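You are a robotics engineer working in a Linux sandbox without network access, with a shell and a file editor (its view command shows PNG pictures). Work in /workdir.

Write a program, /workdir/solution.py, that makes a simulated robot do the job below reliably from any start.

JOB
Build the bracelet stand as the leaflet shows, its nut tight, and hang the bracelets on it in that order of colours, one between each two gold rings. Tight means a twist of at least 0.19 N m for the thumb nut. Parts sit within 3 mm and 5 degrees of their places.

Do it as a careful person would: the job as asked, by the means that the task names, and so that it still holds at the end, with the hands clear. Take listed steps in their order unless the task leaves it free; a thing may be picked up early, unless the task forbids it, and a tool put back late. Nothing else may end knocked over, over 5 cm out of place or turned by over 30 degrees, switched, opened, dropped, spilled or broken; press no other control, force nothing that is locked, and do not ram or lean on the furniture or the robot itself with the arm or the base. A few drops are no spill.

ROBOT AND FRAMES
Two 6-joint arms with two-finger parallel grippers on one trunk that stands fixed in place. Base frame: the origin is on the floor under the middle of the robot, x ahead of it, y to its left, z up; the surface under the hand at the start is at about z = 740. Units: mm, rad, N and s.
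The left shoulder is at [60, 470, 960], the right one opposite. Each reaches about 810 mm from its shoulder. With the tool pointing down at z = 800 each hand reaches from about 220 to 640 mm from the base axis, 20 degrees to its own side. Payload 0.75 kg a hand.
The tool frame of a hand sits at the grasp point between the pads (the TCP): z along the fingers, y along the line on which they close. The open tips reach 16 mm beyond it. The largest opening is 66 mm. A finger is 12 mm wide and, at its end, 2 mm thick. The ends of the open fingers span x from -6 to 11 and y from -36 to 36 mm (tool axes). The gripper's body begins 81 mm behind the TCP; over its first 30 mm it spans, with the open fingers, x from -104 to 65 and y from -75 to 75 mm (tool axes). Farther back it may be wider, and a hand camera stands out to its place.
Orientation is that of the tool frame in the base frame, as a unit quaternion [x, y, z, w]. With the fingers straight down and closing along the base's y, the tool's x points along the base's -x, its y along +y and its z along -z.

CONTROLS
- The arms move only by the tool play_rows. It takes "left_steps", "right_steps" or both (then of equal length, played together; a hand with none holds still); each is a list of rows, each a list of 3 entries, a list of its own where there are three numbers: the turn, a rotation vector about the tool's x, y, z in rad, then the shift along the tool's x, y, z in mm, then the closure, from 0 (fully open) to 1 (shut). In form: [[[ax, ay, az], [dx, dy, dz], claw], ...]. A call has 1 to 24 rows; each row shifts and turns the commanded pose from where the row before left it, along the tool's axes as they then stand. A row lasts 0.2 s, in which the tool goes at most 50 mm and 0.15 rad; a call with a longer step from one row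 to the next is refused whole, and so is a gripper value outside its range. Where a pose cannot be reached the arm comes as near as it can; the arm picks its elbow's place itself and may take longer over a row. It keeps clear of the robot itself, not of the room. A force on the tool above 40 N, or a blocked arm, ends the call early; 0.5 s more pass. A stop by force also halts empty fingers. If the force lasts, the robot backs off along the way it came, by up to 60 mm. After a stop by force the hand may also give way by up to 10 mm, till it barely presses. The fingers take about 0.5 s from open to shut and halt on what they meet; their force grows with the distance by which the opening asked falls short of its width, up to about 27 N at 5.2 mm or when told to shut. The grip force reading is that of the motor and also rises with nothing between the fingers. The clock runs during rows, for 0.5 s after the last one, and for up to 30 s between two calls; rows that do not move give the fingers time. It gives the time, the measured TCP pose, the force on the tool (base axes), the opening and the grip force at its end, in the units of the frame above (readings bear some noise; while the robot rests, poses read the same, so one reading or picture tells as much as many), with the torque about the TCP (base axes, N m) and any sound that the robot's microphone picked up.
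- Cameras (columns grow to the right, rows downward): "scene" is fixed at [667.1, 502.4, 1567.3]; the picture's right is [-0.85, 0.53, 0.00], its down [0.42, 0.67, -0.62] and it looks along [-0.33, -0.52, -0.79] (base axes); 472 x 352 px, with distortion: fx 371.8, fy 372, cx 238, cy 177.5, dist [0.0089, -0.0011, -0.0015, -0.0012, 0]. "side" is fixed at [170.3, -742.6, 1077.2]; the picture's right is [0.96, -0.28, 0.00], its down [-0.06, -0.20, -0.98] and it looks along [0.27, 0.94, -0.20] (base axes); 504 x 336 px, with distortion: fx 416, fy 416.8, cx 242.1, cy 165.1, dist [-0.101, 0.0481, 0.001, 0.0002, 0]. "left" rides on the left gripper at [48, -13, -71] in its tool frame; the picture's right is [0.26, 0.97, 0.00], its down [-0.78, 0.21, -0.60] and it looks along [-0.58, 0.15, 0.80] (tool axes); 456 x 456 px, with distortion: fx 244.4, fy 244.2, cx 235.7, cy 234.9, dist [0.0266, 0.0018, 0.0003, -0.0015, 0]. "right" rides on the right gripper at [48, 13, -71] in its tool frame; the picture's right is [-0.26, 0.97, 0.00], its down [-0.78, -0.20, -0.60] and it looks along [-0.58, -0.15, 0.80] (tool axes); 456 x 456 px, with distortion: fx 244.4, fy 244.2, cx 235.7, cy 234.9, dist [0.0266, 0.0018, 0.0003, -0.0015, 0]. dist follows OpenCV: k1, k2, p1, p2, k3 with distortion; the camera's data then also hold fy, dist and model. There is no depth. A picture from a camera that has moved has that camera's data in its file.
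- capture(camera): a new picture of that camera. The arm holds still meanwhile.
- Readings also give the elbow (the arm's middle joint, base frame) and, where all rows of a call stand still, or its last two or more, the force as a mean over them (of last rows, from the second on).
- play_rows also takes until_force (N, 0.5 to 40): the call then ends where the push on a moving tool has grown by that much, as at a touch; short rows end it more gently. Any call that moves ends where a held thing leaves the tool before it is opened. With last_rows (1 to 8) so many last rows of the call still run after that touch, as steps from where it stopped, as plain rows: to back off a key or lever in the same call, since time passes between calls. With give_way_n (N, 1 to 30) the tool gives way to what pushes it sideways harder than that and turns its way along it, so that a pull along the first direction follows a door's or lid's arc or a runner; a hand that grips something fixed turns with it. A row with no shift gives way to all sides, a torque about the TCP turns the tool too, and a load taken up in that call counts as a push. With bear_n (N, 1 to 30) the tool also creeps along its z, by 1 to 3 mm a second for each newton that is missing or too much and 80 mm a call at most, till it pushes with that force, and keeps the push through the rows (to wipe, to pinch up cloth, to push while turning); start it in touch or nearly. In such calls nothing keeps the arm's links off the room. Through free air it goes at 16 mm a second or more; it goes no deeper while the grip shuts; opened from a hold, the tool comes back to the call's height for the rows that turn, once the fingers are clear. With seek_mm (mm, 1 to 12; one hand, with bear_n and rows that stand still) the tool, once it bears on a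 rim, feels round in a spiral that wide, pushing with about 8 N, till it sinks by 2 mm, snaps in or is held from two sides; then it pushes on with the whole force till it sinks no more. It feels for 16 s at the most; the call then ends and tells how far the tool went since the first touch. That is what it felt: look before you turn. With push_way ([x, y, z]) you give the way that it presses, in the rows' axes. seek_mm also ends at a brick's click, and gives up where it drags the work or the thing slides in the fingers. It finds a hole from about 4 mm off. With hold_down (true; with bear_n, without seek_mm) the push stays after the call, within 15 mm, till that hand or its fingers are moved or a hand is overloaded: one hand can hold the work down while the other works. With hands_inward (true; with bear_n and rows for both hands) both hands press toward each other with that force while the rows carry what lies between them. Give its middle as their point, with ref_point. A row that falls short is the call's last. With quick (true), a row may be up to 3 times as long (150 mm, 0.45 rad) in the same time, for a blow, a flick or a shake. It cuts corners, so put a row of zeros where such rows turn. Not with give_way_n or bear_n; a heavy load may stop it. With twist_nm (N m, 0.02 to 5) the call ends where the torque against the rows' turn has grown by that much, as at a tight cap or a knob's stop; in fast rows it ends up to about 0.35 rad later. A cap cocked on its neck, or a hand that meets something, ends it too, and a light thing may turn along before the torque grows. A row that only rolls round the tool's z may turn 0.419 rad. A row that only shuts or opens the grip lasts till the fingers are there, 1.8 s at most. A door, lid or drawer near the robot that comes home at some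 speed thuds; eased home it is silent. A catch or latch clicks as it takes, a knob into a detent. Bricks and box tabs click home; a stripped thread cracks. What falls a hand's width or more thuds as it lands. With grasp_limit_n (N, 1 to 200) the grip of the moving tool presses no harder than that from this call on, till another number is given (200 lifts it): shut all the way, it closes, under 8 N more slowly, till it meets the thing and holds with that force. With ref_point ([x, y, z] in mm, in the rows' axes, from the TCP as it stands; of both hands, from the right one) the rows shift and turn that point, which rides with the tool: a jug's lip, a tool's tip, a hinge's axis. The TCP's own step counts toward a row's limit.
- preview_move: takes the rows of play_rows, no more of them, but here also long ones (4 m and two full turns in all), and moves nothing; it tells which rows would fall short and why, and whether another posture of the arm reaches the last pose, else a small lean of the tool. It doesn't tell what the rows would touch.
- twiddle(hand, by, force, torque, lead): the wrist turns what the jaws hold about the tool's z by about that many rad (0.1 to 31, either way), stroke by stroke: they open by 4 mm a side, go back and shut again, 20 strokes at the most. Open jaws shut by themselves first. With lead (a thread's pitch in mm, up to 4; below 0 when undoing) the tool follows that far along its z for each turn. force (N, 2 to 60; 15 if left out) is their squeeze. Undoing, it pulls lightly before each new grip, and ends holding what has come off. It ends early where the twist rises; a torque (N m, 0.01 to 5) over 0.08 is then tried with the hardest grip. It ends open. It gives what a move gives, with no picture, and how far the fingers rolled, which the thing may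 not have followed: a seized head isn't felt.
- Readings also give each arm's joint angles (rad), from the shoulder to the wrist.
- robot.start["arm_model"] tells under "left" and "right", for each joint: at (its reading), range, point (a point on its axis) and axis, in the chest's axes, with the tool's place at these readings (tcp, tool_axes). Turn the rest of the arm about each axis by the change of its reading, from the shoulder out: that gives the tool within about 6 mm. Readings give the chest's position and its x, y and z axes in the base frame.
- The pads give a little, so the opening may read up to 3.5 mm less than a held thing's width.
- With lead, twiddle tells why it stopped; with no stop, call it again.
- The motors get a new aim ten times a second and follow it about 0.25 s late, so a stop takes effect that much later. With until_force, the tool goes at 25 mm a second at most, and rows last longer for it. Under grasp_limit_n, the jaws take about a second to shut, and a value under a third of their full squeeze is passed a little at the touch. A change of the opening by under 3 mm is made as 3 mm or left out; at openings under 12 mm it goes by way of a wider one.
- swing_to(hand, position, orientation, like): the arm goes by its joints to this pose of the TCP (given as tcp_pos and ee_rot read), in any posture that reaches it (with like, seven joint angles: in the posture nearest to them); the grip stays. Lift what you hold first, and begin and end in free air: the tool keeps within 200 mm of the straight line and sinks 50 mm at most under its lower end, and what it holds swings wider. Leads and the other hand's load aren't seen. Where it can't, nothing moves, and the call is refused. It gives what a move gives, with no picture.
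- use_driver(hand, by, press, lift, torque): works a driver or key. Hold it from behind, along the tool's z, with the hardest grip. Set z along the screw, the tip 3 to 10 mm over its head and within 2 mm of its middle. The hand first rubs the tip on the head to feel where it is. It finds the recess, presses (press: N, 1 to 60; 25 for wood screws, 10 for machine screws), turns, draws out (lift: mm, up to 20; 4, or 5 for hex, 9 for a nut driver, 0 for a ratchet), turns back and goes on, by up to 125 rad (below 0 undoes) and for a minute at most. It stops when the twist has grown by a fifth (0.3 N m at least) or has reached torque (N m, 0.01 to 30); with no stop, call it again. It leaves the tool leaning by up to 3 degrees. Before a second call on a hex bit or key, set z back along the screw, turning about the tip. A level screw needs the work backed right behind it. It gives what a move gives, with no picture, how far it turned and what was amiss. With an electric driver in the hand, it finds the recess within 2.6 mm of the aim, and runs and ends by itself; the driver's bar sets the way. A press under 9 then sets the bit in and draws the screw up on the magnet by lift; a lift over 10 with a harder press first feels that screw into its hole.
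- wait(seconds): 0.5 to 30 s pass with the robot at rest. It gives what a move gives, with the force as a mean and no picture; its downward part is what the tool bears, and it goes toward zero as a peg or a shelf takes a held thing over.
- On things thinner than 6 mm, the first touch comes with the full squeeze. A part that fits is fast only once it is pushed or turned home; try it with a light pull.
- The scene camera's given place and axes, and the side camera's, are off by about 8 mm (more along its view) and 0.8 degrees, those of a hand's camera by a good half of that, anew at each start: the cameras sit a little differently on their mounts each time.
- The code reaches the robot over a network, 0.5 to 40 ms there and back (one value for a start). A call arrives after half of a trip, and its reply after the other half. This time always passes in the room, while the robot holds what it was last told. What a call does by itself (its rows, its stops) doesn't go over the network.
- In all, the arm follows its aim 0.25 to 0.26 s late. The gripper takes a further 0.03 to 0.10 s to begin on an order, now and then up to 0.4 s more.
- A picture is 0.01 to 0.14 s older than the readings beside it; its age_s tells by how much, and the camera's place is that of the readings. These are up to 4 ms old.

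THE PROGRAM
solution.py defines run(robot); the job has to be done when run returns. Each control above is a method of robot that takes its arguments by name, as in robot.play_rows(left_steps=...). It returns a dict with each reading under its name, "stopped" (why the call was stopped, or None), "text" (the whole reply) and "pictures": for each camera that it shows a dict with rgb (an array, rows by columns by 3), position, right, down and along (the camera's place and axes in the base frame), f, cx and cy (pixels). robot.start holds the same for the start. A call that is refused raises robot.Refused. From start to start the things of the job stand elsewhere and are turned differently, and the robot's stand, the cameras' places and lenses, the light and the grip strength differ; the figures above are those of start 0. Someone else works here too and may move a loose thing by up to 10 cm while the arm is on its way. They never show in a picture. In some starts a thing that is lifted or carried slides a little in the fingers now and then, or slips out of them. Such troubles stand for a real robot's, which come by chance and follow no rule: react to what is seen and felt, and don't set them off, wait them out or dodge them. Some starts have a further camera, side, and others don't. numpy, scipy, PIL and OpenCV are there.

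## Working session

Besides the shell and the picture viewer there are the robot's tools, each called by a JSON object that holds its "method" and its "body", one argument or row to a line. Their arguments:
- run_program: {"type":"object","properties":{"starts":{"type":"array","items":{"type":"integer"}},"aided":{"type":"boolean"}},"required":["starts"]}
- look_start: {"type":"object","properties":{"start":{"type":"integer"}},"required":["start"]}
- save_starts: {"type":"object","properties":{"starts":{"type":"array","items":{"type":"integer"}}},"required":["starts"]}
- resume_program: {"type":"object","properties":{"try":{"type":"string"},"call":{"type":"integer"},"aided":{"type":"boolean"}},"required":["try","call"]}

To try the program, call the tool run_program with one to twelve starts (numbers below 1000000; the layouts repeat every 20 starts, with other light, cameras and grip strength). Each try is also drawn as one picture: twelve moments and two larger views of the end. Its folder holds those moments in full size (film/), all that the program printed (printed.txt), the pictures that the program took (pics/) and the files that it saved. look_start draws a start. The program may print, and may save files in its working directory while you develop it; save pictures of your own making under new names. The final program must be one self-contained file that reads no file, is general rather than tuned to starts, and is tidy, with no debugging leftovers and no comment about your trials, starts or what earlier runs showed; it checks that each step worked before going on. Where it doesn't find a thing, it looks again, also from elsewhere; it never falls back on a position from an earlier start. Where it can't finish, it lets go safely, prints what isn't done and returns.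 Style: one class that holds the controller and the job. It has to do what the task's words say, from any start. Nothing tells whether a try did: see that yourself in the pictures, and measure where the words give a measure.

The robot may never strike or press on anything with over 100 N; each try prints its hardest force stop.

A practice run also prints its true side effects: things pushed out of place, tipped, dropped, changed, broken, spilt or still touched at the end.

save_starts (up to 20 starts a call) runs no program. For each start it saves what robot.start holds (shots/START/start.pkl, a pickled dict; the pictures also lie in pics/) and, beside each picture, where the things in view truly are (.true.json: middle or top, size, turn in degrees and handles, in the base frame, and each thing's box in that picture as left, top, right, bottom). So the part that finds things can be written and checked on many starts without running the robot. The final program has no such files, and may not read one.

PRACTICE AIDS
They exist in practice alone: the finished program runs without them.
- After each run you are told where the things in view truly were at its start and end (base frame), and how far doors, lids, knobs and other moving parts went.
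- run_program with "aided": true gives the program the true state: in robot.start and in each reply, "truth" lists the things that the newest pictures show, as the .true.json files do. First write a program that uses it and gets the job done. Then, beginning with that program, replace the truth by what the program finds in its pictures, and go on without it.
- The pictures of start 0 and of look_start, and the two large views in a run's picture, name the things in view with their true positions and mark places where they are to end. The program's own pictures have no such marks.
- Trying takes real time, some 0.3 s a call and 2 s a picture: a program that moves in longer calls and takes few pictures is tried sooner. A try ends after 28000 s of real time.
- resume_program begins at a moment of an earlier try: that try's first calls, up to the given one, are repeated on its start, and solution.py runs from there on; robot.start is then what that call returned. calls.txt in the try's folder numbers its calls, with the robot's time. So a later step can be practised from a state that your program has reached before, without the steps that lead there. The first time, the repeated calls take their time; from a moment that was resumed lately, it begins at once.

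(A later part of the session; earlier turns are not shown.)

```bash
cd /workdir; for s in 1 2 7 12 15; do sed -n '/DROP nut/,$p' runs/046_start$s/log.txt | grep "FOUND nut\|PICK nut\|TURN nut\| OVER nut\|PUT nut" | cut -c1-125; done; for s in 2 15; do sed -n '/DROP green/,$p' runs/046_start$s/log.txt | grep "FOUND\|PICK\|TURN" | cut -c1-125; done; grep -B8 -A3 "TROUBLE post" runs/046_start1/log.txt | cut -c1-200
```

```text
[ 384.1] NOT FOUND nut  [(4.39, [0.64, 0.67, 0.74], [88.0, 253.0, 9.0], [-0.0, 0.1, 1.0]), (0.0, [0.0], [59.0, -0.0, 199.0], 
[ 427.9] FOUND nut [87.89, 253.65, 7.88, -0.78, -1.74, 42.35] [(5.18, [0.54, 0.62, 0.63], [88.0, 254.0, 8.0], [-0.0, 0.0, 1.0
[ 443.5] FOUND nut [87.56, 253.52, 8.12, -0.1, -0.02, 82.23] [(1.63, [0.52], [88.0, 260.0, 8.0], [0.0, 0.0, 1.0]), (1.54, [0.
[ 443.5] PICK nut left 12.0 [ 1.1 -8.2 -5.6] [87.56, 253.52, 8.12, -0.1, -0.02, 82.23]
[ 462.4] TURN nut left 15.1 width 25.3 yaw -15
[ 436.6] NOT FOUND nut  [(3.33, [0.62, 0.5, 0.51], [75.0, 244.0, 6.0], [-0.2, 0.0, 1.0]), (3.32, [0.61, 0.49, 0.52], [75.0, 2
[ 478.6] FOUND nut [74.71, 244.18, 8.43, 111.37, 137.28, 2.13] [(4.61, [0.47, 0.58, 0.64], [74.0, 244.0, 9.0], [0.1, -0.1, -1
[ 478.6] PICK nut left -23.3 [  0.5  -0.2 -10. ] [74.71, 244.18, 8.43, 111.37, 137.28, 2.13]
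[ 523.7] TURN nut left -inf width 25.1 yaw 0
[ 542.5] OVER nut 12.9 1 [7.4 6.6 1.2]
[ 574.5] TURN nut right 14.9 width 25.1 yaw 45
[ 379.9] NOT FOUND nut  [(4.45, [0.77, 0.66, 0.58], [93.0, 246.0, 9.0], [-0.2, 0.1, 1.0]), (4.36, [0.77, 0.65, 0.57], [94.0, 
[ 419.3] FOUND nut [91.87, 246.35, 8.69, -1.75, -1.38, -31.94] [(4.24, [0.53, 0.52, 0.54], [92.0, 246.0, 8.0], [0.0, 0.1, 1.0
[ 433.3] FOUND nut [92.05, 245.87, 8.05, -0.16, -0.05, 90.79] [(1.4, [0.47], [91.0, 251.0, 8.0], [0.0, 0.0, 1.0]), (1.39, [0.
[ 433.3] PICK nut left 12.7 [ 0.1 -7.4 -6.7] [92.05, 245.87, 8.05, -0.16, -0.05, 90.79]
[ 457.7] TURN nut left 15.2 width 25.8 yaw -30
[ 365.3] NOT FOUND nut  [(4.26, [0.71, 0.61, 0.59], [86.0, 228.0, 9.0], [-0.1, 0.1, 1.0]), (0.45, [0.28], [60.0, -1.0, 194.0]
[ 403.4] FOUND nut [86.19, 228.45, 8.05, -1.46, -0.73, 75.53] [(4.98, [0.59, 0.65, 0.57], [87.0, 228.0, 8.0], [-0.1, 0.0, 1.0
[ 416.6] FOUND nut [86.0, 228.54, 8.04, 0.04, -0.15, 5.59] [(1.6, [0.52], [83.0, 228.0, 8.0], [0.0, 0.0, 1.0]), (1.57, [0.51]
[ 416.6] PICK nut left 12.6 [-1.2 -7.3 -6.7] [86.0, 228.54, 8.04, 0.04, -0.15, 5.59]
[ 443.3] TURN nut left 15.0 width 25.2 yaw -15
[ 363.2] NOT FOUND nut  [(3.87, [0.69, 0.55, 0.65], [103.0, 224.0, 7.0], [-0.1, 0.0, 1.0]), (3.81, [0.7, 0.52, 0.64], [102.0,
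[ 401.7] FOUND nut [102.14, 224.78, 6.73, 0.77, -1.83, -48.35] [(5.18, [0.58, 0.61, 0.64], [102.0, 225.0, 7.0], [-0.0, 0.0, 1
[ 415.3] FOUND nut [100.58, 226.08, 8.03, -0.01, -0.14, -4.07] [(1.71, [0.54], [101.0, 225.0, 8.0], [0.0, 0.0, 1.0]), (1.7, [
[ 415.3] PICK nut left 12.6 [-0.5 -7.4 -6.7] [100.58, 226.08, 8.03, -0.01, -0.14, -4.07]
[ 442.6] TURN nut left 15.2 width 25.2 yaw -30
[1109.3] FOUND green [-87.72, 25.22, 9.77, -40.9, -93.21, 107.82] [(7.06, [0.5, 0.54, 0.72], [-87.0, 24.0, 12.0], [-0.7, -0.7
[1150.6] FOUND green [-86.88, 24.9, 9.2, -88.96, -30.36, 40.89] [(8.89, [0.65, 0.67, 0.79], [-88.0, 25.0, 10.0], [-0.7, 0.7, 
[1150.6] PICK green right -19.0 [ 0.   3.9 -9.2] [-86.88, 24.9, 9.2, -88.96, -30.36, 40.89]
[1112.5] FOUND green [37.89, -308.09, 0.42, 95.93, 33.92, 45.87] [(7.18, [0.54, 0.54, 0.71], [39.0, -307.0, -1.0], [0.8, -0.6
[1149.1] FOUND green [37.72, -307.78, 0.89, -76.42, -12.06, 8.49] [(8.04, [0.56, 0.61, 0.77], [38.0, -308.0, 1.0], [-0.2, 0.9
[1149.1] PICK green right -20.3 [ 0.5  6.8 -7.3] [37.72, -307.78, 0.89, -76.42, -12.06, 8.49]
[  95.2]   move r 18 [589.  35. 850.] e [  1.  -8.  13.   5. -13. -10.] [-0.7  0.5  2.5] F [-7.8, -7.0, 2.4]
[  95.2]   pic 21 left  board:0.85/87/4,4 foot:0.85/82/2,2 post:0.87/113/21,1
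[  95.2]   pic 22 right board:0.87/46/1,1 foot:0.94/49/0,0 post:0.84/160/0,0
[  95.2] PECK post [-0.51, 0.68, -2.69, -0.25, -0.14, 0.29]
[  98.1]   move r 7 [592.  38. 850.] e [  2. -22.   1.   2. -18.  -5.] [ 2.6  4.1 18.9] F [-3.9, -4.7, 11.8]
[  98.1]   pic 23 left  board:0.84/78/6,6 foot:0.81/82/5,5 post:0.14/18/0,0 post:0.85/108/139,9 foot:0.88/82/0,0 board:0.85/79/1,1
[  98.1]   pic 24 right board:0.08/4/0,0 foot:0.13/6/0,0 post:0.73/141/10,10 post:0.78/151/12,12 foot:0.54/30/17,17 board:0.75/76/17,17
[  98.1] SEAT post [-2.91, -3.5, -12.46, -3.52, 4.27, -0.3]
[  98.1] TROUBLE post a place is out of reach ['mount:1853', 'lower:1836', 'move:1199', 'trace:1186', 'reaching:157']
[  98.1] MARK trouble_post1 call 51
[ 107.9]   move l 27 [ 304.  342. 1059.] e [  9.   3.   4.   7. -15.  -6.] [ 3.6  1.9 -0.8] F [2.9, -2.1, 1.4]
[ 107.9]   pic 25 right board:0.10/8/0,0 foot:0.05/3/0,0 post:0.83/133/17,17 post:0.84/132/17,17 foot:0.77/56/27,27 board:0.82/76/10,10
```

```bash
cd /workdir; ls; du -sh runs; wc -l src/*.py; cat dev/b.sh; cat dev/ed.py; cat src/a_geometry.py
```

```text
all_true.txt
dev
pics
runs
shots
solution.py
src
src_030
src_034
src_035
src_039
src_040
start0
v
703M	runs
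   491 src/a_geometry.py
   290 src/b_pictures.py
   533 src/c_core.py
   237 src/d_find.py
   220 src/e_hands.py
   343 src/f_job.py
  2114 total
#!/bin/sh
# b.sh experiment.py : builds solution.py from the sources, the debug class and an experiment
cd /workdir
cat src/a_*.py src/b_*.py src/c_*.py $(ls src/[d-y]_*.py 2>/dev/null) dev/debug.py > dev/core.py
[ -n "$1" ] && cat dev/core.py dev/$1 > solution.py
exit 0
A='/workdir/src/a_geometry.py'; B='/workdir/src/b_pictures.py'; C='/workdir/src/c_core.py'; D='/workdir/src/d_find.py'; H='/workdir/src/e_hands.py'; J='/workdir/src/f_job.py'
def sub(path, old, new):
    s=open(path).read(); assert s.count(old)==1,(path,old[:60],s.count(old)); open(path,'w').write(s.replace(old,new))
def cut(path, first, after, new):
    s=open(path).read(); assert s.count(first)==1,(first,s.count(first)); a=s.index(first); b=s.index(after,a+1) if after else len(s); open(path,'w').write(s[:a]+new+s[b:])
"""Builds the bracelet stand and hangs the bracelets on it. Units: mm, rad, N, s."""
from contextlib import suppress
from itertools import product
from operator import itemgetter
from types import SimpleNamespace

import cv2
import numpy as np
from numpy.linalg import norm
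from scipy.ndimage import gaussian_filter1d
from scipy.optimize import linear_sum_assignment
from scipy.sparse.csgraph import dijkstra
from scipy.spatial import ConvexHull, KDTree
from scipy.spatial.transform import Rotation

# ---------------------------------------------------------------- poses (4 x 4 matrices)

UP = np.array([0., 0., 1.])
DEG = np.pi / 180


def pose(place=(0, 0, 0), axes=np.eye(3)):
    matrix = np.eye(4)
    matrix[:3, :3], matrix[:3, 3] = axes, place
    return matrix


def cross_matrix(v):
    return np.array([[0, -v[2], v[1]], [v[2], 0, -v[0]], [-v[1], v[0], 0]])


def turn(*vector):
    """The rotation matrix of a rotation vector."""
    angle = norm(vector) + 1e-12
    k = cross_matrix(vector) / angle
    return np.eye(3) + np.sin(angle) * k + (1 - np.cos(angle)) * k @ k


def inverse(a):
    return pose(-a[:3, :3].T @ a[:3, 3], a[:3, :3].T)


def motion(vector):
    """The pose of a six-vector: a shift and a rotation vector."""
    return pose(vector[:3], turn(*vector[3:]))


def between(a, b):
    """The six-vector that leads from pose a to pose b, in the axes of a."""
    step = inverse(a) @ b
    return np.r_[step[:3, 3], Rotation.from_matrix(step[:3, :3]).as_rotvec()]


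def apply(a, points):
    return np.asarray(points, float) @ a[:3, :3].T + a[:3, 3]


def adjoint(a):
    axes = a[:3, :3]
    return np.block([[axes, cross_matrix(a[:3, 3]) @ axes], [np.zeros((3, 3)), axes]])


def raised(a, height):
    return pose(UP * height) @ a


def spun(degrees):
    return pose(axes=turn(0, 0, degrees * DEG))


def yaw_of(a, axis=0):
    """The heading of an axis of a pose, in degrees."""
    return np.arctan2(a[1, axis], a[0, axis]) / DEG


def unit(v):
    return v / (norm(v, axis=-1, keepdims=True) + 1e-12)


def tool_axes(yaw, pitch, roll=0):
    """Fingers leaning from straight down by pitch, toward yaw, then rolled. In degrees."""
    return (turn(0, 0, yaw * DEG) @ turn(0, -pitch * DEG, 0) @ np.diag([-1., 1., -1.])
            @ turn(0, 0, roll * DEG))


def spread(shift, angle):
    """The covariance of a pose, from standard deviations in mm and degrees."""
    return np.diag(np.r_[np.ones(3) * shift, np.ones(3) * angle * DEG] ** 2)


# ---------------------------------------------------------------- the arms

HANDS = ('left', 'right')
SIDE = {'left': 1, 'right': -1}
OTHER = {'left': 'right', 'right': 'left'}
SHOULDER = {hand: np.array([60., 470. * SIDE[hand], 960.]) for hand in HANDS}
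JOINT_SIGNS = {'left': np.array([-1, 1, 1, -1, 1, -1]), 'right': np.ones(6)}
JOINT_LOW = np.array([-3.0, -1.78, 0.06, -3.0, 0.12, -3.0])
JOINT_HIGH = np.array([3.0, 1.21, 3.05, 3.0, 2.17, 3.0])
UPPER_ARM = np.array([60., 0., 300.])
FOREARM = 300.
WRIST_TO_TCP = 199.8
WIDEST = 66.
PINCH = np.array([4., 0., 15.])


def chain(hand, q):
    """The tool's pose at the joint angles q, each joint's axis, and a point on each axis."""
    waist = turn(0, 0, q[0])
    upper, lower = waist @ turn(0, q[1], 0), waist @ turn(0, q[1] + q[2], 0)
    rolled = lower @ turn(0, 0, q[3])
    tool = rolled @ turn(0, q[4], 0) @ turn(0, 0, q[5])
    elbow = SHOULDER[hand] + upper @ UPPER_ARM
    wrist = elbow + lower[:, 2] * FOREARM
    axes = np.array([UP, waist[:, 1], waist[:, 1], lower[:, 2], rolled[:, 1], tool[:, 2]])
    points = np.array([SHOULDER[hand], SHOULDER[hand], elbow, wrist, wrist, wrist])
    return pose(wrist + tool[:, 2] * WRIST_TO_TCP, tool), axes, points


def stretch(hand, tool):
    """How far the wrist is from the shoulder."""
    return norm(apply(tool, [0, 0, -WRIST_TO_TCP]) - SHOULDER[hand])


def joint_angles(hand, tool):
    """The joint angles for a tool pose, or None. The wrist always bends the same way, because the
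    arm cannot be led through the posture in which it is straight."""
    wrist = apply(tool, [0, 0, -WRIST_TO_TCP]) - SHOULDER[hand]
    span, upper = norm(wrist), norm(UPPER_ARM)
    if not 150 < span < 603:
        return None
    waist, lean = np.arctan2(wrist[1], wrist[0]), np.arccos(wrist[2] / span)
    shoulder = (lean - np.arccos((upper ** 2 + span ** 2 - FOREARM ** 2) / (2 * upper * span))
                - np.arctan2(UPPER_ARM[0], UPPER_ARM[2]))
    forearm = lean + np.arccos((FOREARM ** 2 + span ** 2 - upper ** 2) / (2 * FOREARM * span))
    rest = (turn(0, 0, waist) @ turn(0, forearm, 0)).T @ tool[:3, :3]
    q = np.array([waist, shoulder, forearm - shoulder, np.arctan2(rest[1, 2], rest[0, 2]),
                  np.arccos(np.clip(rest[2, 2], -1, 1)), np.arctan2(rest[2, 1], -rest[2, 0])])
    return q if np.all((JOINT_LOW < q) & (q < JOINT_HIGH)) else None


def spare_angle(q):
    """How far the joints keep from their limits."""
    return np.minimum(q - JOINT_LOW, JOINT_HIGH - q).min()


def reaching(hand, tool):
    """Joint angles that bring the fingertips to their place in a tool pose. Where the arm is a
    little too short for it, the tool leans."""
    for _ in range(3):
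        wrist = -PINCH - WRIST_TO_TCP * UP
        lever = np.cross(wrist, unit(apply(inverse(tool), SHOULDER[hand]) - PINCH - wrist))
        angle = np.clip((stretch(hand, tool) - 602) / (norm(lever) + 1), 0, 3 * DEG)
        tool = tool @ pose(PINCH, turn(*unit(lever) * angle)) @ pose(-PINCH)
    q = joint_angles(hand, tool)
    if q is None:
        raise Mishap('a place is out of reach')
    return q


def weight_torques(hand, q):
    """About what the arm's own weight asks of each joint (N m)."""
    tool, axes, points = chain(hand, q)
    shoulder, elbow, wrist = points[1:4]
    links = ((0.8, 0.3 * shoulder + 0.7 * elbow, 2), (0.75, 0.45 * elbow + 0.55 * wrist, 3),
             (0.95, apply(tool, [-12, 0, -125]), 6))
    torques = np.zeros(6)
    for mass, centre, joints in links:
        lever = centre - points[:joints]
        torques[:joints] += 9.81e-3 * mass * (lever[:, 0] * axes[:joints, 1]
                                              - lever[:, 1] * axes[:joints, 0])
    return torques


# ---------------------------------------------------------------- shapes

PLANES = 14
BEAD_RADIUS, RING_RADIUS, BEADS = 4.8, 32.7, 20


def corners(x, y, z):
    """The corners of a box. Each extent is a pair of limits or a half width."""
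    return np.array(list(product(*[e if np.ndim(e) else (-e, e) for e in (x, y, z)])), float)


def box_edges(x, y, z, bottom=True):
    c = corners(x, y, z)
    return [(c[i], c[i | bit]) for i in range(8) for bit in (1, 2, 4)
            if not i & bit and (bottom or (i | bit) & 1)]


def outline(points):
    return list(zip(points, np.roll(points, -1, axis=0)))


def rectangle(x, y, z):
    return outline(corners(x, y, (z, z))[[0, 2, 6, 4]])


def circle(radius, axis, at, count=24):
    """Points round the y (1) or z (2) axis, at a place along it."""
    angles = np.arange(count) * 2 * np.pi / count
    return np.insert(radius * np.c_[np.cos(angles), np.sin(angles)], axis, at, axis=1)


def drum(radius, axis, start, end):
    return np.vstack([circle(radius, axis, start, 12), circle(radius, axis, end, 12)])


def around(centre, half):
    return centre - half, centre + half


def skin(points, spacing):
    """Points on the surface of the convex hull of points."""
    found = [points]
    for triangle in points[ConvexHull(points).simplices]:
        n = int(norm(triangle - np.roll(triangle, 1, axis=0), axis=1).max() / spacing) + 1
        found.append(np.array([(i, j, n - i - j) for i in range(n + 1)
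                               for j in range(n + 1 - i)]) @ triangle / n)
    found = np.vstack(found)
    return found[np.unique(np.round(found / spacing), axis=0, return_index=True)[1].tolist()
                 + list(range(len(points)))]


def shape(solids=(), edges=(), rods=(), beads=(), spacing=6):
    """A rigid thing: convex solids and beads that hide and collide, and what a camera sees of it.

    Edges are pairs of points; rods (two points and a radius) and beads show their outlines."""
    beads = np.reshape(beads, (-1, 3))
    planes = np.tile([0, 0, 0, -1e6], (len(solids) + len(beads), PLANES, 1))
    centres = [(points.min(0) + points.max(0)) / 2 for points in solids]
    for k, points in enumerate(solids):
        faces = np.unique(ConvexHull(points).equations.round(4), axis=0)
        planes[k, :len(faces)] = faces
    radii = [norm(points - centre, axis=1).max() for points, centre in zip(solids, centres)]
    points = [skin(points, spacing) for points in solids]
    points += [beads + BEAD_RADIUS * way for way in np.r_[np.eye(3), -np.eye(3)]]
    points = np.vstack(points)
    return SimpleNamespace(planes=planes, centres=np.array(centres + list(beads)),
                           radii=np.array(radii + [BEAD_RADIUS] * len(beads)),
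                           size=norm(np.ptp(points, axis=0)),
                           middle=(points.min(0) + points.max(0)) / 2,
                           points=points, edges=np.reshape(edges, (-1, 2, 3)),
                           rods=[(np.array(a), np.array(b), r) for a, b, r in rods], beads=beads)


def lookalikes(thing):
    """The turns about a shape's middle that leave its bounding box as it is."""
    extent = np.ptp(thing.points, axis=0)
    return [pose(thing.middle, axes) @ pose(-thing.middle)
            for axes in Rotation.create_group('O').as_matrix()
            if np.allclose(abs(axes) @ extent, extent, atol=1)]


# The kit. The board's origin is on its mat, the foot's at the mouth of its hole, the post's at its
# lower end, and that of every other part in its middle.
TABLE = -12.
FOOT_HEIGHT, HOLE_DEPTH = 26., 20.
SHAFT_TOP, TENON_TOP, STUD_TOP = 135., 173., 185.
GOLD_RINGS = (23., 55., 87., 119.)
NUT_SEAT, HANGING = 28., -7.5
RACK_X, RACK_TOP, RING_HEIGHT = -8., 28., 40.
SLOTS = (145., 195., 245., -145., -195., -245.)
ON_BOARD = {'foot': (60, 0, FOOT_HEIGHT), 'post': (103, -210, 2), 'bar': (-105, 0, 28)}


def board_edge(x, y):
    """How far a place lies beyond the board's edge."""
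    return np.maximum(abs(x) - 140, abs(y) - 290)


def resting_poses(x, y, half, yaws):
    """How a small square part may lie near a place, each way with its covariance: flat on the board,
    flat on the table, or leaning from the board's edge down to the table."""
    beyond = board_edge(x, y)
    outward = np.array([np.sign(x), 0, 0] if beyond == abs(x) - 140 else [0, np.sign(y), 0])
    edge = pose((x, y, 0) - beyond * outward, np.c_[outward, np.cross(UP, outward), UP])
    for yaw in yaws:
        reach = half * (abs(np.cos(yaw * DEG)) + abs(np.sin(yaw * DEG)))
        ways = [(-out, 8, 0) for out in range(3, 300, 9)]
        ways += [(reach + out, 8 + TABLE, 0) for out in range(3, 300, 9)]
        ways += [(-TABLE / np.tan(tilt) - reach * np.cos(tilt) + 8 * np.sin(tilt),
                  TABLE + reach * np.sin(tilt) + 8 * np.cos(tilt), tilt)
                 for tilt in np.array([19, 25, 32, 40]) * DEG]
        for out, z, tilt in ways:
            if abs(out - beyond) < 12:
                doubt = spread((1.5, 5, 0.7), (3, 3, 7)) if tilt else spread((3, 5, 0.3), (0.3, 0.3, 7))
                axes = adjoint(spun(-yaw))
                yield edge @ pose((out, 0, z), turn(0, tilt, 0)) @ spun(yaw), axes @ doubt @ axes.T


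def board_shape():
    blocks = [(around(RACK_X, 47), around(195 * s, 70), (0, RACK_TOP)) for s in (1, -1)]
    blocks += [(around(103, 25), around(-210, 25), (0, 22))]
    blocks += [(around(-105 + 24.5 * a, 3.5), around(71 * b, 6), (0, 30))
               for a, b in product((1, -1), repeat=2)]
    edges = rectangle(138, 287.5, 0)
    edges += [edge for block in blocks for edge in box_edges(*block, bottom=False)]
    edges += [edge for y in SLOTS
              for edge in rectangle(around(RACK_X, 39.3), around(y, 5.9), RACK_TOP)]
    blocks += [(around(-105, 20), around(y, 8), (0, 7)) for y in (-71, 0, 71)]
    return shape([corners(*block) for block in blocks + [(140, 290, (TABLE, 0))]], edges,
                 spacing=40)


def bar_shape():
    bands = [s * y + side for s, y, side in product((1, -1), GOLD_RINGS[1:], (1.4, -1.4))]
    edges = box_edges(20, 17, 20) + rectangle(6.65, 6.65, 20) + rectangle(6.65, 6.65, -20)
    edges += [edge for y in bands for edge in outline(circle(20.4, 1, y, 20))]
    return shape([corners(20, 17, 20), drum(20, 1, 17, 128), drum(20, 1, -128, -17)], edges,
                 [((0, 26 * s, 0), (0, 116 * s, 0), 20) for s in (1, -1)], spacing=8)


def sleeve_shape():
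    walls = [(16, (9.6, 16), 8), (16, (-16, -9.6), 8), ((9.6, 16), 16, 8), ((-16, -9.6), 16, 8)]
    return shape([corners(*wall) for wall in walls],
                 box_edges(16, 16, 8) + rectangle(9.6, 9.6, 8) + rectangle(9.6, 9.6, -8))


def post_shape():
    shaft, tenon = (9, 9, (0, SHAFT_TOP)), (6, 6, (SHAFT_TOP, TENON_TOP))
    return shape([corners(*shaft), corners(*tenon), drum(3, 2, TENON_TOP, STUD_TOP)],
                 box_edges(*shaft) + box_edges(*tenon, bottom=False) + outline(circle(2.8, 2, STUD_TOP, 6)),
                 [((0, 0, TENON_TOP), (0, 0, STUD_TOP), 3)])


def nut_shape():
    rims = ((13.2, 8, 16), (13.2, -3, 16), (8.5, -8, 12), (3, 8, 8), (3, -8, 8))
    return shape([drum(13.2, 2, -3, 8), drum(8.5, 2, -8, -3)],
                 [edge for radius, z, count in rims for edge in outline(circle(radius, 2, z, count))],
                 [((0, 0, -3), (0, 0, 8), 13.3), ((0, 0, -8), (0, 0, -3), 8.5)])


SHAPES = {
    'board': board_shape(),
    'foot': shape([corners(50, 80, (-FOOT_HEIGHT, 0))],
                  box_edges(50, 80, (-FOOT_HEIGHT, -0.3), bottom=False) + rectangle(9.65, 9.65, 0),
                  spacing=40),
    'post': post_shape(),
    'sleeve': sleeve_shape(),
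    'bar': bar_shape(),
    'nut': nut_shape(),
}

GOLDEN = ('sleeve', 'nut')

# The leaflet's order, as each bracelet's place along the bar (to the left of the post).
BAYS = {'green': -39., 'yellow': 39., 'blue': -71., 'orange': 71., 'purple': -103., 'red': 103.}
HUES = {'green': 135, 'yellow': 50, 'blue': 225, 'orange': 25, 'purple': 270, 'red': 0}
SHAPES.update(dict.fromkeys(BAYS, shape(beads=circle(RING_RADIUS, 1, 0, BEADS))))

# The gripper. A finger's shape has its pad at y = 0; it lies on the side of y that its sign tells.
TIP = 16.
FINGER = np.array([(9, -0.1, TIP), (9, 1.6, TIP), (-1, -0.1, TIP), (-1, 1.6, TIP),
                   (19.1, 5.2, -35), (19.1, 24, -35), (-19.2, 4.9, -35), (-19.2, 24, -35),
                   (22, 7.5, -62), (22, 30, -52), (-27, 6.5, -55), (-27, 30, -55)])


def pinching(place, *angles):
    """The tool pose whose fingertips meet at a place; the angles are those of tool_axes."""
    axes = tool_axes(*angles)
    return pose(place - axes @ PINCH, axes)


def hold(width, opening, cost, depth, *pinch):
    """A way to hold a part: the tool's pose in its axes, with the tips a depth beyond the pinch."""
    return SimpleNamespace(tool=pinching(*pinch) @ pose((0, 0, depth)),
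                           width=width, opening=opening, cost=cost)


def spins(count):
    return [spun(360 * k / count) for k in range(count)]


def either_way_up(turns):
    return turns + [turned @ pose(axes=turn(0, np.pi, 0)) for turned in turns]


SYMMETRIES = {'post': spins(4), 'sleeve': either_way_up(spins(4)), 'bar': either_way_up(spins(2)),
              'nut': spins(24)}
SYMMETRIES.update(dict.fromkeys(BAYS, [pose(axes=turn(0, 2 * np.pi * k / BEADS, 0)) @ spin
                                       for k in range(BEADS) for spin in spins(2)]))

# The holds that cost most are for parts that have fallen over.
HOLDS = {
    'post': [hold(25, 45, abs(pitch - 62) / 5, 3, (0, 0, 62), 45, pitch) for pitch in (62, 52, 72)]
    + [hold(18, opening, 3 + (z - 62) / 10 + abs(pitch - 68) / 6 + (40 - opening) / 4, 3, (0, 0, z), 0, pitch)
       for z in (62, 85, 115) for pitch in (62, 75, 90, 115, 45) for opening in (40, 27)],
    'sleeve': [hold(32, opening, abs(pitch - 52) / 8 + (52 - opening) / 4, 1, (0, 0, z), 0, pitch)
               for pitch in (52, 60, 44, 72, 84, 25, 0) for opening, z in ((52, 1), (42, 1), (40, 4))]
    + [hold(45, opening, 4 + abs(pitch - 52) / 8 + (62 - opening) / 4, 4, (0, 0, z), 45, pitch)
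       for pitch in (52, 60, 72, 84, 38) for opening, z in ((62, 2), (54, 4))]
    + [hold(6.4, 17, 2, 0, (0, 12.8 * side, 3), 0, pitch) for pitch in (0, 15) for side in (1, -1)],
    'bar': [hold(40, 62 - (pitch - 32) / 2, (pitch - 32) / 4, 6, (0, 39 * side, 0), 0, pitch, roll)
            for pitch in (32, 40, 46) for side in (1, -1) for roll in (90, -90)],
    'nut': [hold(26, opening, abs(pitch - 48) / 8 + (44 - opening) / 4, 3, (0, 0, z), 0, pitch)
            for opening, z in ((44, 3), (36, 3), (33, 5.5)) for pitch in (48, 56, 38, 70, 84, 29, 20, 0)]
    + [hold(26, 36, 8, 1, (0, 0, 2), 0, pitch) for pitch in (130, 150, 180)],
}
HOLDS.update(dict.fromkeys(BAYS, [hold(9.6, 30, 0, 4, (-RING_RADIUS, 0, 0), 0, 90)] + [
    hold(9.6, 24, 12, depth, (-RING_RADIUS, 0, 0), yaw, pitch)
    for yaw in (60, 90, 115) for pitch, depth in ((90, 2), (60, 0.5), (120, 0.5))]))


def heights(*levels):
    return [pose((0, 0, z)) for z in levels]


# What each part goes onto, and the poses in that thing's axes through which it gets there.
ONTO = {'post': 'foot', 'sleeve': 'post', 'bar': 'post', 'nut': 'bar', **dict.fromkeys(BAYS, 'bar')}
COURSES = {'post': heights(25, 0, -HOLE_DEPTH),
           'sleeve': heights(STUD_TOP + 30, STUD_TOP + 10, STUD_TOP - 15, SHAFT_TOP + 8, 110, 70, 40,
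                             HOLE_DEPTH + 8),
           'bar': heights(STUD_TOP + 45, STUD_TOP + 25, TENON_TOP + 20, 175, 162, SHAFT_TOP + 20),
           'nut': heights(65, 50, 38) + [pose((0, 0, 33)) @ spun(-yaw) for yaw in (0, 35, 70)]}
COURSES.update({name: [pose((0, y * np.sign(bay), 0)) for y in (170, 145, 116, abs(bay))]
                + [pose((0, bay, HANGING))] for name, bay in BAYS.items()})

# For the parts that are pushed on: the pose of the course at which the two meet, what the free hand
# has to see of that, and its line of sight (its widest heading, its dip and its length).
MOUTHS = {'post': (1, corners(10, 10, (0.5, 40)), 60, 30, 140),
          'sleeve': (3, corners(16, 16, (115, 165)), 80, 10, 140),
          'bar': (2, corners(20, 17, (150, 215)), 20, 0, 150),
          'nut': (2, corners(13, 13, (22, 55)), 70, 5, 120)}


def finger_shape(sign):
    points = FINGER * (1, sign, 1)
    knuckle = drum(9.5, 1, 5 * sign, 28 * sign) + (21, 0, -51.5)
    carriage = corners(21, sorted((6 * sign, 29 * sign)), (-81, -55))
    return shape([points[:8], points[4:], knuckle, carriage], points[[[0, 2], [1, 5], [2, 6]]],
                 spacing=4)


def palm_shape(side):
    blocks = [(22, 75, (-111, -81)), ((-66, -20), 18, (-130, -81)), ((-112, -62), 23, (-135, -95)),
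              (32, 32, (-225, -111)), ((20, 66), sorted((-2 * side, -27 * side)), (-92, -66))]
    return shape([corners(*block) for block in blocks], spacing=10)


FINGERS = {sign: finger_shape(sign) for sign in (1, -1)}
PALMS = {hand: palm_shape(SIDE[hand]) for hand in HANDS}
LINK = shape([drum(30, 2, 0, FOREARM)], spacing=25)

# What else there is to keep clear of. In the board's axes: the table, the wall, the row of leaflets
# and the neighbouring job. In the base frame: the robot's own beam and mast.
SURROUNDINGS = shape([corners((-195, 600), (-1500, 620), (TABLE - 60, TABLE)),
                      corners(900, (620, 700), (-300, 900)),
                      np.vstack([corners((195, 400), (-1500, 310), (TABLE, TABLE)),
                                 corners((250, 400), (-1500, 310), (260, 260))]),
                      corners((-195, 600), (-1500, -520), (TABLE, 120))], spacing=900)
TRUNK = shape([corners((-300, 170), 640, (700, 836)), corners((-200, 40), 60, (836, 1700))], spacing=900)


def gather(placed):
    """Joins the solids of several (shape, pose, margin) in the base frame."""
    planes = np.concatenate([thing.planes @ inverse(at) - (0, 0, 0, margin)
                             for thing, at, margin in placed])
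    centres = np.concatenate([apply(at, thing.centres) for thing, at, _ in placed])
    radii = np.concatenate([thing.radii + margin for thing, _, margin in placed])
    return planes, centres, radii


def hidden(eye, points, solids):
    """Which points cannot be seen from the eye."""
    planes, centres, radii = solids
    rays, to_centres = points - eye, centres - eye
    lengths = norm(rays, axis=1)
    along = np.clip(unit(rays) @ to_centres.T, 0, lengths[:, None] - 0.3)
    miss = (to_centres ** 2).sum(1) - 2 * along * (unit(rays) @ to_centres.T) + along ** 2
    ray, solid = np.nonzero(miss < radii ** 2)
    rate = np.einsum('nkc,nc->nk', planes[solid, :, :3], rays[ray]) + 1e-12
    crossing = -(planes[solid] @ np.r_[eye, 1]) / rate
    enters = np.where(rate < 0, crossing, 0).max(1, initial=0)
    leaves = np.where(rate > 0, crossing, 1).min(1, initial=1)
    return np.isin(np.arange(len(points)), ray[enters < leaves])


def gap(points, solids, limit=40.):
    """The least distance from the points to the solids, up to the limit."""
    planes, centres, radii = solids
    near = norm(np.clip(centres, points.min(0), points.max(0)) - centres, axis=1) < radii + limit
    planes, centres, radii = planes[near], centres[near], radii[near]
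    squares = (points ** 2).sum(1)[:, None] - 2 * points @ centres.T + (centres ** 2).sum(1)
    point, solid = np.nonzero(squares < (radii + limit) ** 2)
    flat = np.einsum('nkc,nc->nk', planes[solid, :, :3], points[point]) + planes[solid, :, 3]
    ball = np.sqrt(abs(squares[point, solid])) - radii[solid]
    return np.maximum(flat.max(1), ball).min(initial=limit)
```

```bash
cd /workdir; cat src/b_pictures.py
```

```text
# ---------------------------------------------------------------- pictures

QUARTER_TURN = np.float32([[0, 1], [-1, 0]])


def camera_pose(picture):
    axes = np.array([picture['right'], picture['down'], picture['along']]).T
    return pose(picture['position'], Rotation.from_matrix(axes).as_matrix())


def project(picture, points):
    """The pixels of points given in the camera's axes."""
    x, y = np.moveaxis(points[..., :2] / np.maximum(points[..., 2:], 1e-3), -1, 0)
    k1, k2, p1, p2, k3 = picture['dist']
    r2 = np.minimum(x * x + y * y, 2.5)
    scale = 1 + r2 * (k1 + r2 * (k2 + r2 * k3))
    u = x * scale + 2 * p1 * x * y + p2 * (r2 + 2 * x * x)
    v = y * scale + 2 * p2 * x * y + p1 * (r2 + 2 * y * y)
    return np.stack([picture['f'] * u + picture['cx'], picture['fy'] * v + picture['cy']], -1)


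def in_view(picture, points, border=4):
    size = np.array(picture['rgb'].shape[1::-1])
    pixels = project(picture, points)
    return (points[..., 2] > 15) & np.all((pixels > border) & (pixels < size - 1 - border), -1)


def pick(image, pixels):
    pixels = pixels.astype(np.float32)
    return cv2.remap(image, pixels[..., 0], pixels[..., 1], cv2.INTER_LINEAR,
                     borderMode=cv2.BORDER_REPLICATE)


def hue(colour):
    return cv2.cvtColor(np.float32([[colour]]), cv2.COLOR_RGB2HSV)[0, 0, 0]


def hue_gap(a, b):
    return abs((a - b + 180) % 360 - 180)


def goldness(picture):
    """How golden each pixel is, from 0 to 1."""
    red, green, blue = np.moveaxis(np.log(cv2.GaussianBlur(picture['rgb'], (0, 0), 0.8) + 8.), 2, 0)
    glare = np.clip((green - 5.4) / 0.15, 0, 1)
    return (np.clip((2.5 + 3 * glare) * (green - blue) - 0.6 + 0.3 * glare, 0, 1)
            * (red > green - 0.05) * (red - green < 0.9 * (green - blue)))


def likeness(picture, name):
    """How well each pixel's colour suits a part, from 0 to 1."""
    if name not in HUES:
        return goldness(picture) * (name in GOLDEN)
    smooth = cv2.GaussianBlur(picture['rgb'].astype(np.float32) + 8, (0, 0), 0.8)
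    hues, saturation, _ = cv2.split(cv2.cvtColor(smooth, cv2.COLOR_RGB2HSV))
    off = hue_gap(hues, HUES[name]) / (11 if HUES[name] < 60 else 18)
    return np.clip(2 - off, 0, 1) * np.clip(5 * saturation - 1.5, 0, 1)


def contour(picture, thing, eye, spacing):
    """Points along a shape's edges and outlines as seen from the eye, about spacing pixels apart.

    Also gives their tangents and the number of the line that each lies on."""
    lines = [thing.edges]
    for a, b, radius in thing.rods:
        axis = unit(b - a)
        out = eye - a - axis * ((eye - a) @ axis)
        ratio = min(radius / norm(out), 1)
        for side in (1, -1):
            way = ratio * unit(out) + side * np.sqrt(1 - ratio ** 2) * np.cross(axis, unit(out))
            lines.append([(a + radius * way, b + radius * way)])
    lines = np.concatenate(lines)
    rays = unit(lines - eye)
    counts = (norm(rays[:, 0] - rays[:, 1], axis=1) * picture['f'] / spacing + 0.5).astype(int)
    line = np.repeat(np.arange(len(lines)), counts)
    share = (np.arange(len(line)) - np.repeat(np.cumsum(counts) - counts, counts) + 1)
    along = (lines[:, 1] - lines[:, 0])[line]
    points, tangents = lines[line, 0] + along * (share / (counts[line] + 1))[:, None], unit(along)
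    if len(thing.beads):
        sight = unit(eye - thing.beads)[:, None]
        across = unit(np.cross(sight, (0.3, 0.1, 0.9)))
        ring = circle(1, 2, 0, 10)
        out = ring[:, :1] * across + ring[:, 1:2] * np.cross(sight, across)
        points = (thing.beads[:, None] + BEAD_RADIUS * out).reshape(-1, 3)
        tangents = np.cross(sight, out).reshape(-1, 3)
        line = np.repeat(np.arange(len(thing.beads)), len(ring))
    return points, tangents, line


def image_motion(picture, at, points, tangents):
    """Pixels and normals of contour points of a thing whose pose in the camera is at, and how
    the pixels move with that pose."""
    seen = apply(at, points)
    pixels = project(picture, seen)
    along = unit(project(picture, apply(at, points + 0.1 * tangents)) - pixels)
    slopes = np.concatenate([np.broadcast_to(np.eye(2), (len(seen), 2, 2)),
                             -seen[:, :2, None] / seen[:, 2:, None]], axis=2)
    slopes = slopes * picture['f'] / seen[:, 2:, None] @ at[:3, :3]
    jacobian = np.concatenate([slopes, np.cross(points[:, None], slopes)], axis=2)
    return pixels, along @ QUARTER_TURN, jacobian


def edge_strength(picture, level):
    """Edge strength above its surroundings, for eight normals, at 1 / 2 ** level of full size and
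    with a border of zeros."""
    if 'strength' not in picture:
        image = cv2.GaussianBlur(np.log(picture['rgb'].astype(np.float32) + 15), (0, 0), 0.7)
        dx, dy = (cv2.Sobel(image, -1, *order, scale=1 / 8) for order in ((1, 0), (0, 1)))
        xx, xy, yy = (cv2.transform(a, np.ones((1, 3))) for a in (dx * dx, dx * dy, dy * dy))
        size = np.sqrt(xx + yy) + 1e-6
        size = picture.get('unknown', 1) / (size + 0.03 + cv2.GaussianBlur(size, (0, 0), 4)) / size
        maps = [np.maximum((xx - yy) * np.cos(a) + 2 * xy * np.sin(a), 0) * size
                for a in np.arange(8, dtype=np.float32) * np.float32(np.pi / 4)]
        pyramid = [cv2.GaussianBlur(np.dstack(maps), (0, 0), 0.7)]
        for _ in range(3):
            pyramid.append(cv2.pyrDown(pyramid[-1]))
        picture['strength'] = [np.pad(a - cv2.blur(a, (11, 11)), ((1, 1), (1, 1), (0, 0))) * 1.6 ** k
                               for k, a in enumerate(pyramid)]
    return picture['strength'][level]


def strength_at(picture, level, pixels, normals):
    """The strength of edges with these normals at these pixels."""
    strength = edge_strength(picture, level)
    bins = np.rint(np.arctan2(normals[..., 1], normals[..., 0]) * 8 / np.pi).astype(int) % 8
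    u, v = (np.clip(pixels[..., k] / 2 ** level + 1.5, 0, strength.shape[1 - k] - 1).astype(int)
            for k in (0, 1))
    return strength[v, u, bins]


def rough_fits(picture, at, covariance, points, tangents, random):
    """Searches the poses that the covariance allows for those whose contour lies on edges."""
    pixels, normals, jacobian = image_motion(picture, at, points, tangents)
    moves = (jacobian @ np.linalg.cholesky(covariance)).reshape(-1, 6)
    _, sizes, modes = np.linalg.svd(moves / np.sqrt(len(points)), full_matrices=False)
    blur, tried = max(norm(sizes), 1.), random.normal(size=(2000, 6)) * 1.3 * (sizes > 0.4)
    while True:
        blur *= 0.6
        level = int(np.clip(np.log2(blur / 1.2), 0, 3))
        shifted = pixels + (tried @ modes @ moves.T).reshape(len(tried), -1, 2)
        score = strength_at(picture, level, shifted, normals).mean(1) - 0.001 * (tried ** 2).sum(1)
        best = tried[np.argsort(-score)[:40]]
        if blur < 0.5:
            return at @ motion(np.linalg.cholesky(covariance) @ (best[:5].mean(0) @ modes))
        jitter = np.minimum(0.45 * blur / (sizes + 1e-9), 0.7) * (sizes > 0.4)
        tried = np.vstack([best, np.repeat(best, 20, axis=0) + random.normal(size=(800, 6)) * jitter])


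def find_edges(picture, pixels, normals, reach):
    """Looks along each normal for the likeliest edge within reach: its pixel and its weight."""
    if 'linear' not in picture:
        picture['linear'] = (picture['rgb'].astype(np.float32) / 255) ** 2.2
    steps = np.arange(-reach - 2, reach + 2.1, 0.25)
    line = pixels[:, None] + normals[:, None] * steps[:, None]
    along = (normals @ QUARTER_TURN)[:, None]
    profile = sum(pick(picture['linear'], line + k * along) for k in (-1, 0, 1)) / 3
    slope = 4 * norm(gaussian_filter1d(profile, 2, axis=1, order=1), axis=2)
    before, here, after = slope[:, :-2], slope[:, 1:-1], slope[:, 2:]
    steps = steps[1:-1]
    score = ((here >= before) & (here > after) & (abs(steps) <= reach)) * np.sqrt(here) \
        * np.exp(-0.5 * (steps / (0.6 * reach)) ** 2)
    index = np.arange(len(pixels)), score.argmax(1)
    a, b, c = before[index], here[index], after[index]
    found = steps[index[1]] + 0.125 * np.clip((a - c) / (a - 2 * b + c - 1e-12), -1, 1)
    contrast = b / (norm(profile.mean(1), axis=1) + 0.02) * (score[index] > 0)
    return pixels + normals * found[:, None], np.clip((contrast - 0.05) / 0.15, 0, 1)


def distinctness(pixels, normals, points, line):
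    """How much each contour point counts. Lines that fall together in the picture count as one."""
    i, j = KDTree(pixels).query_pairs(4, output_type='ndarray').T
    close = (abs(((pixels[i] - pixels[j]) * normals[i]).sum(1)) < 2) \
        & (abs((normals[i] * normals[j]).sum(1)) > 0.9)
    own = (line[i] == line[j]) | (norm(points[i] - points[j], axis=1) < 2.5)
    same, total = (1 + np.bincount(np.r_[i[some], j[some]], minlength=len(pixels))
                   for some in (close & own, close))
    return same / total


def fine_fit(picture, at, prior, covariance, points, tangents, line):
    """Fits a pose to the edges near its contour.

    Gives the pose, the information and the gradient about the prior, and how many points fitted."""
    stiffness = np.linalg.inv(covariance)
    crowd = np.bincount(line)[line]
    for reach, tolerance in ((3, 1.5), (2.5, 0.9), (2, 0.6), (2, 0.6)):
        pixels, normals, jacobian = image_motion(picture, at, points, tangents)
        found, weights = find_edges(picture, pixels, normals, reach)
        counts = distinctness(pixels, normals, points, line)
        for _ in range(3):
            pixels, normals, jacobian = image_motion(picture, at, points, tangents)
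            rows = np.einsum('nc,nck->nk', normals, jacobian)
            bias = 0.2 ** 2 + (0.12 * norm(rows[:, :3], axis=1)) ** 2
            errors = ((found - pixels) * normals).sum(1)
            agrees = counts * weights / (1 + errors ** 2 / (tolerance ** 2 + bias)) ** 1.5
            weighted = rows.T * agrees * counts / (0.3 ** 2 + bias * (1 + crowd / 2))
            information, offset = weighted @ rows, between(prior, at)
            gradient = weighted @ errors + information @ offset
            at = at @ motion(np.linalg.solve(information + stiffness,
                                             weighted @ errors - stiffness @ offset))
    return SimpleNamespace(pose=at, information=information, gradient=gradient,
                           lasting=lasting_doubt(at, points), strain=offset @ stiffness @ offset,
                           share=agrees.sum() / counts.sum(), count=agrees.sum(), points=counts.sum())


def lasting_doubt(at, points):
    """The covariance of what a fit gets wrong however many points it has: above all the distance
    of a thing, which it takes from its size, and the tilt of a small one."""
    centre, size = points.mean(0), norm(points.std(0))
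    sight, lever = centre - inverse(at)[:3, 3], adjoint(pose(centre))
    along, tilt = np.outer(unit(sight), unit(sight)), min(3.2 / size, 0.3) ** 2
    doubt = spread(0.12, 0.1)
    doubt[:3, :3] += along * (0.025 * norm(sight)) ** 2
    doubt[3:, 3:] += (np.eye(3) - 0.93 * along) * tilt ** 2
    return lever @ doubt @ lever.T


def aspects(picture, thing, ways, count=48):
    """Some points and tangents of the contour that a shape shows toward each of the ways."""
    solids, found = gather([(thing, np.eye(4), -0.35)]), []
    for eye in thing.middle + 260 * ways:
        points, tangents, _ = contour(picture, thing, eye, 2)
        seen = np.flatnonzero(~hidden(eye, points, solids))
        seen = seen[np.linspace(0, len(seen) - 1, count).astype(int)]
        found.append((points[seen] - thing.middle, tangents[seen]))
    return np.float32(found)


def pose_rater(name, pictures, random):
    """A function that rates many poses of a part, each its axes and its middle on the board, by
    the edges and colours in several pictures. Level 0 is the sharpest."""
    thing, ways = SHAPES[name], unit(random.normal(size=(200, 3)))
    contours = aspects(pictures[0], thing, ways)
    body = np.float32(random.permutation(thing.points)[:24] - thing.middle)
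    colours = [[cv2.GaussianBlur(likeness(picture, name) * picture['unknown'], (0, 0), blur)
                for blur in (0.7, 1.4, 2.8)] for picture in pictures]

    def rate_one(picture, colour, axes, middles, level):
        axes = np.float32(axes.transpose(0, 2, 1) @ picture['eye'][:3, :3])
        middles = np.float32(apply(inverse(picture['eye']), middles))[:, None]
        shown = contours[(-(axes * middles).sum(2) @ ways.T).argmax(1)]
        points, tangents = shown[:, 0] @ axes + middles, shown[:, 1] @ axes
        along = tangents[..., :2] * points[..., 2:] - points[..., :2] * tangents[..., 2:]
        edges = strength_at(picture, level, project(picture, points), along @ QUARTER_TURN)
        filled = pick(colour[level], project(picture, body @ axes + middles))
        return np.sqrt(np.maximum(edges.mean(1) + 0.2 * filled.mean(1), 0) + 0.02)

    return lambda *poses: np.mean([rate_one(*view, *poses) for view in zip(pictures, colours)], 0)


def hunt(name, pictures, place, scatter, random):
    """Searches every way in which a part may lie round a place on the board.

    Gives the poses that suit the pictures, the best first."""
    thing, rate, count = SHAPES[name], pose_rater(name, pictures, random), 10000
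    hull = thing.points[ConvexHull(thing.points).vertices] - thing.middle
    faces, flips = Rotation.create_group('O'), Rotation.create_group('D2')
    starts = []

    def highest(middles):
        return np.where(board_edge(middles[:, 0], middles[:, 1]) > 5, TABLE, RACK_TOP)

    for _ in range(scatter // 3):
        tilts = random.normal(size=(count, 3)) * random.uniform(0, 0.7, (count, 1)) ** 2
        axes = (Rotation.from_rotvec(UP * random.uniform(0, 2 * np.pi, (count, 1)))
                * Rotation.from_rotvec(tilts) * faces[random.integers(24, size=count)]).as_matrix()
        places = place + random.normal(size=(count, 2)) * scatter
        middles = np.c_[places, random.uniform(TABLE, highest(places)) - (axes[:, 2] @ hull.T).min(1)]
        best = np.argsort(-rate(axes, middles, 2))[:150]
        starts.append((axes[best], middles[best]))
    axes, middles = map(np.concatenate, zip(*starts))
    levers = np.sqrt(hull.var(0).sum() - hull.var(0))
    for size in np.geomspace(6, 0.5, 16):
        level, count = int(np.clip(np.log2(size / 0.65), 0, 2)), len(axes)
        ratings = rate(axes, middles, level)
        for step in range(24):
            twists, shifts = random.normal(size=(2, count, 3)) * random.uniform(0, size, (count, 1))
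            turns = Rotation.from_rotvec(twists / levers)
            if step % 3 == 0:
                turns = flips[random.integers(4, size=count)]
                shifts = random.normal(size=(count, 1)) * (levers == levers.min()) * thing.size / 8
            tried = axes @ turns.as_matrix(), middles + (axes * shifts[:, None]).sum(2)
            new, bottom = rate(*tried, level), tried[1][:, 2] + (tried[0][:, 2] @ hull.T).min(1)
            better = (new > ratings) & (TABLE - 4 < bottom) & (bottom < highest(tried[1]) + 8)
            for old, changed in zip((axes, middles, ratings), (*tried, new)):
                old[better] = changed[better]
        best = np.argsort(-ratings)[:max(count * 3 // 4, 60)]
        axes, middles = axes[best], middles[best]
    distinct = np.sort(np.unique(np.round(middles / 12), axis=0, return_index=True)[1])
    return [pose(middles[k], axes[k]) @ pose(-thing.middle) for k in distinct]
```

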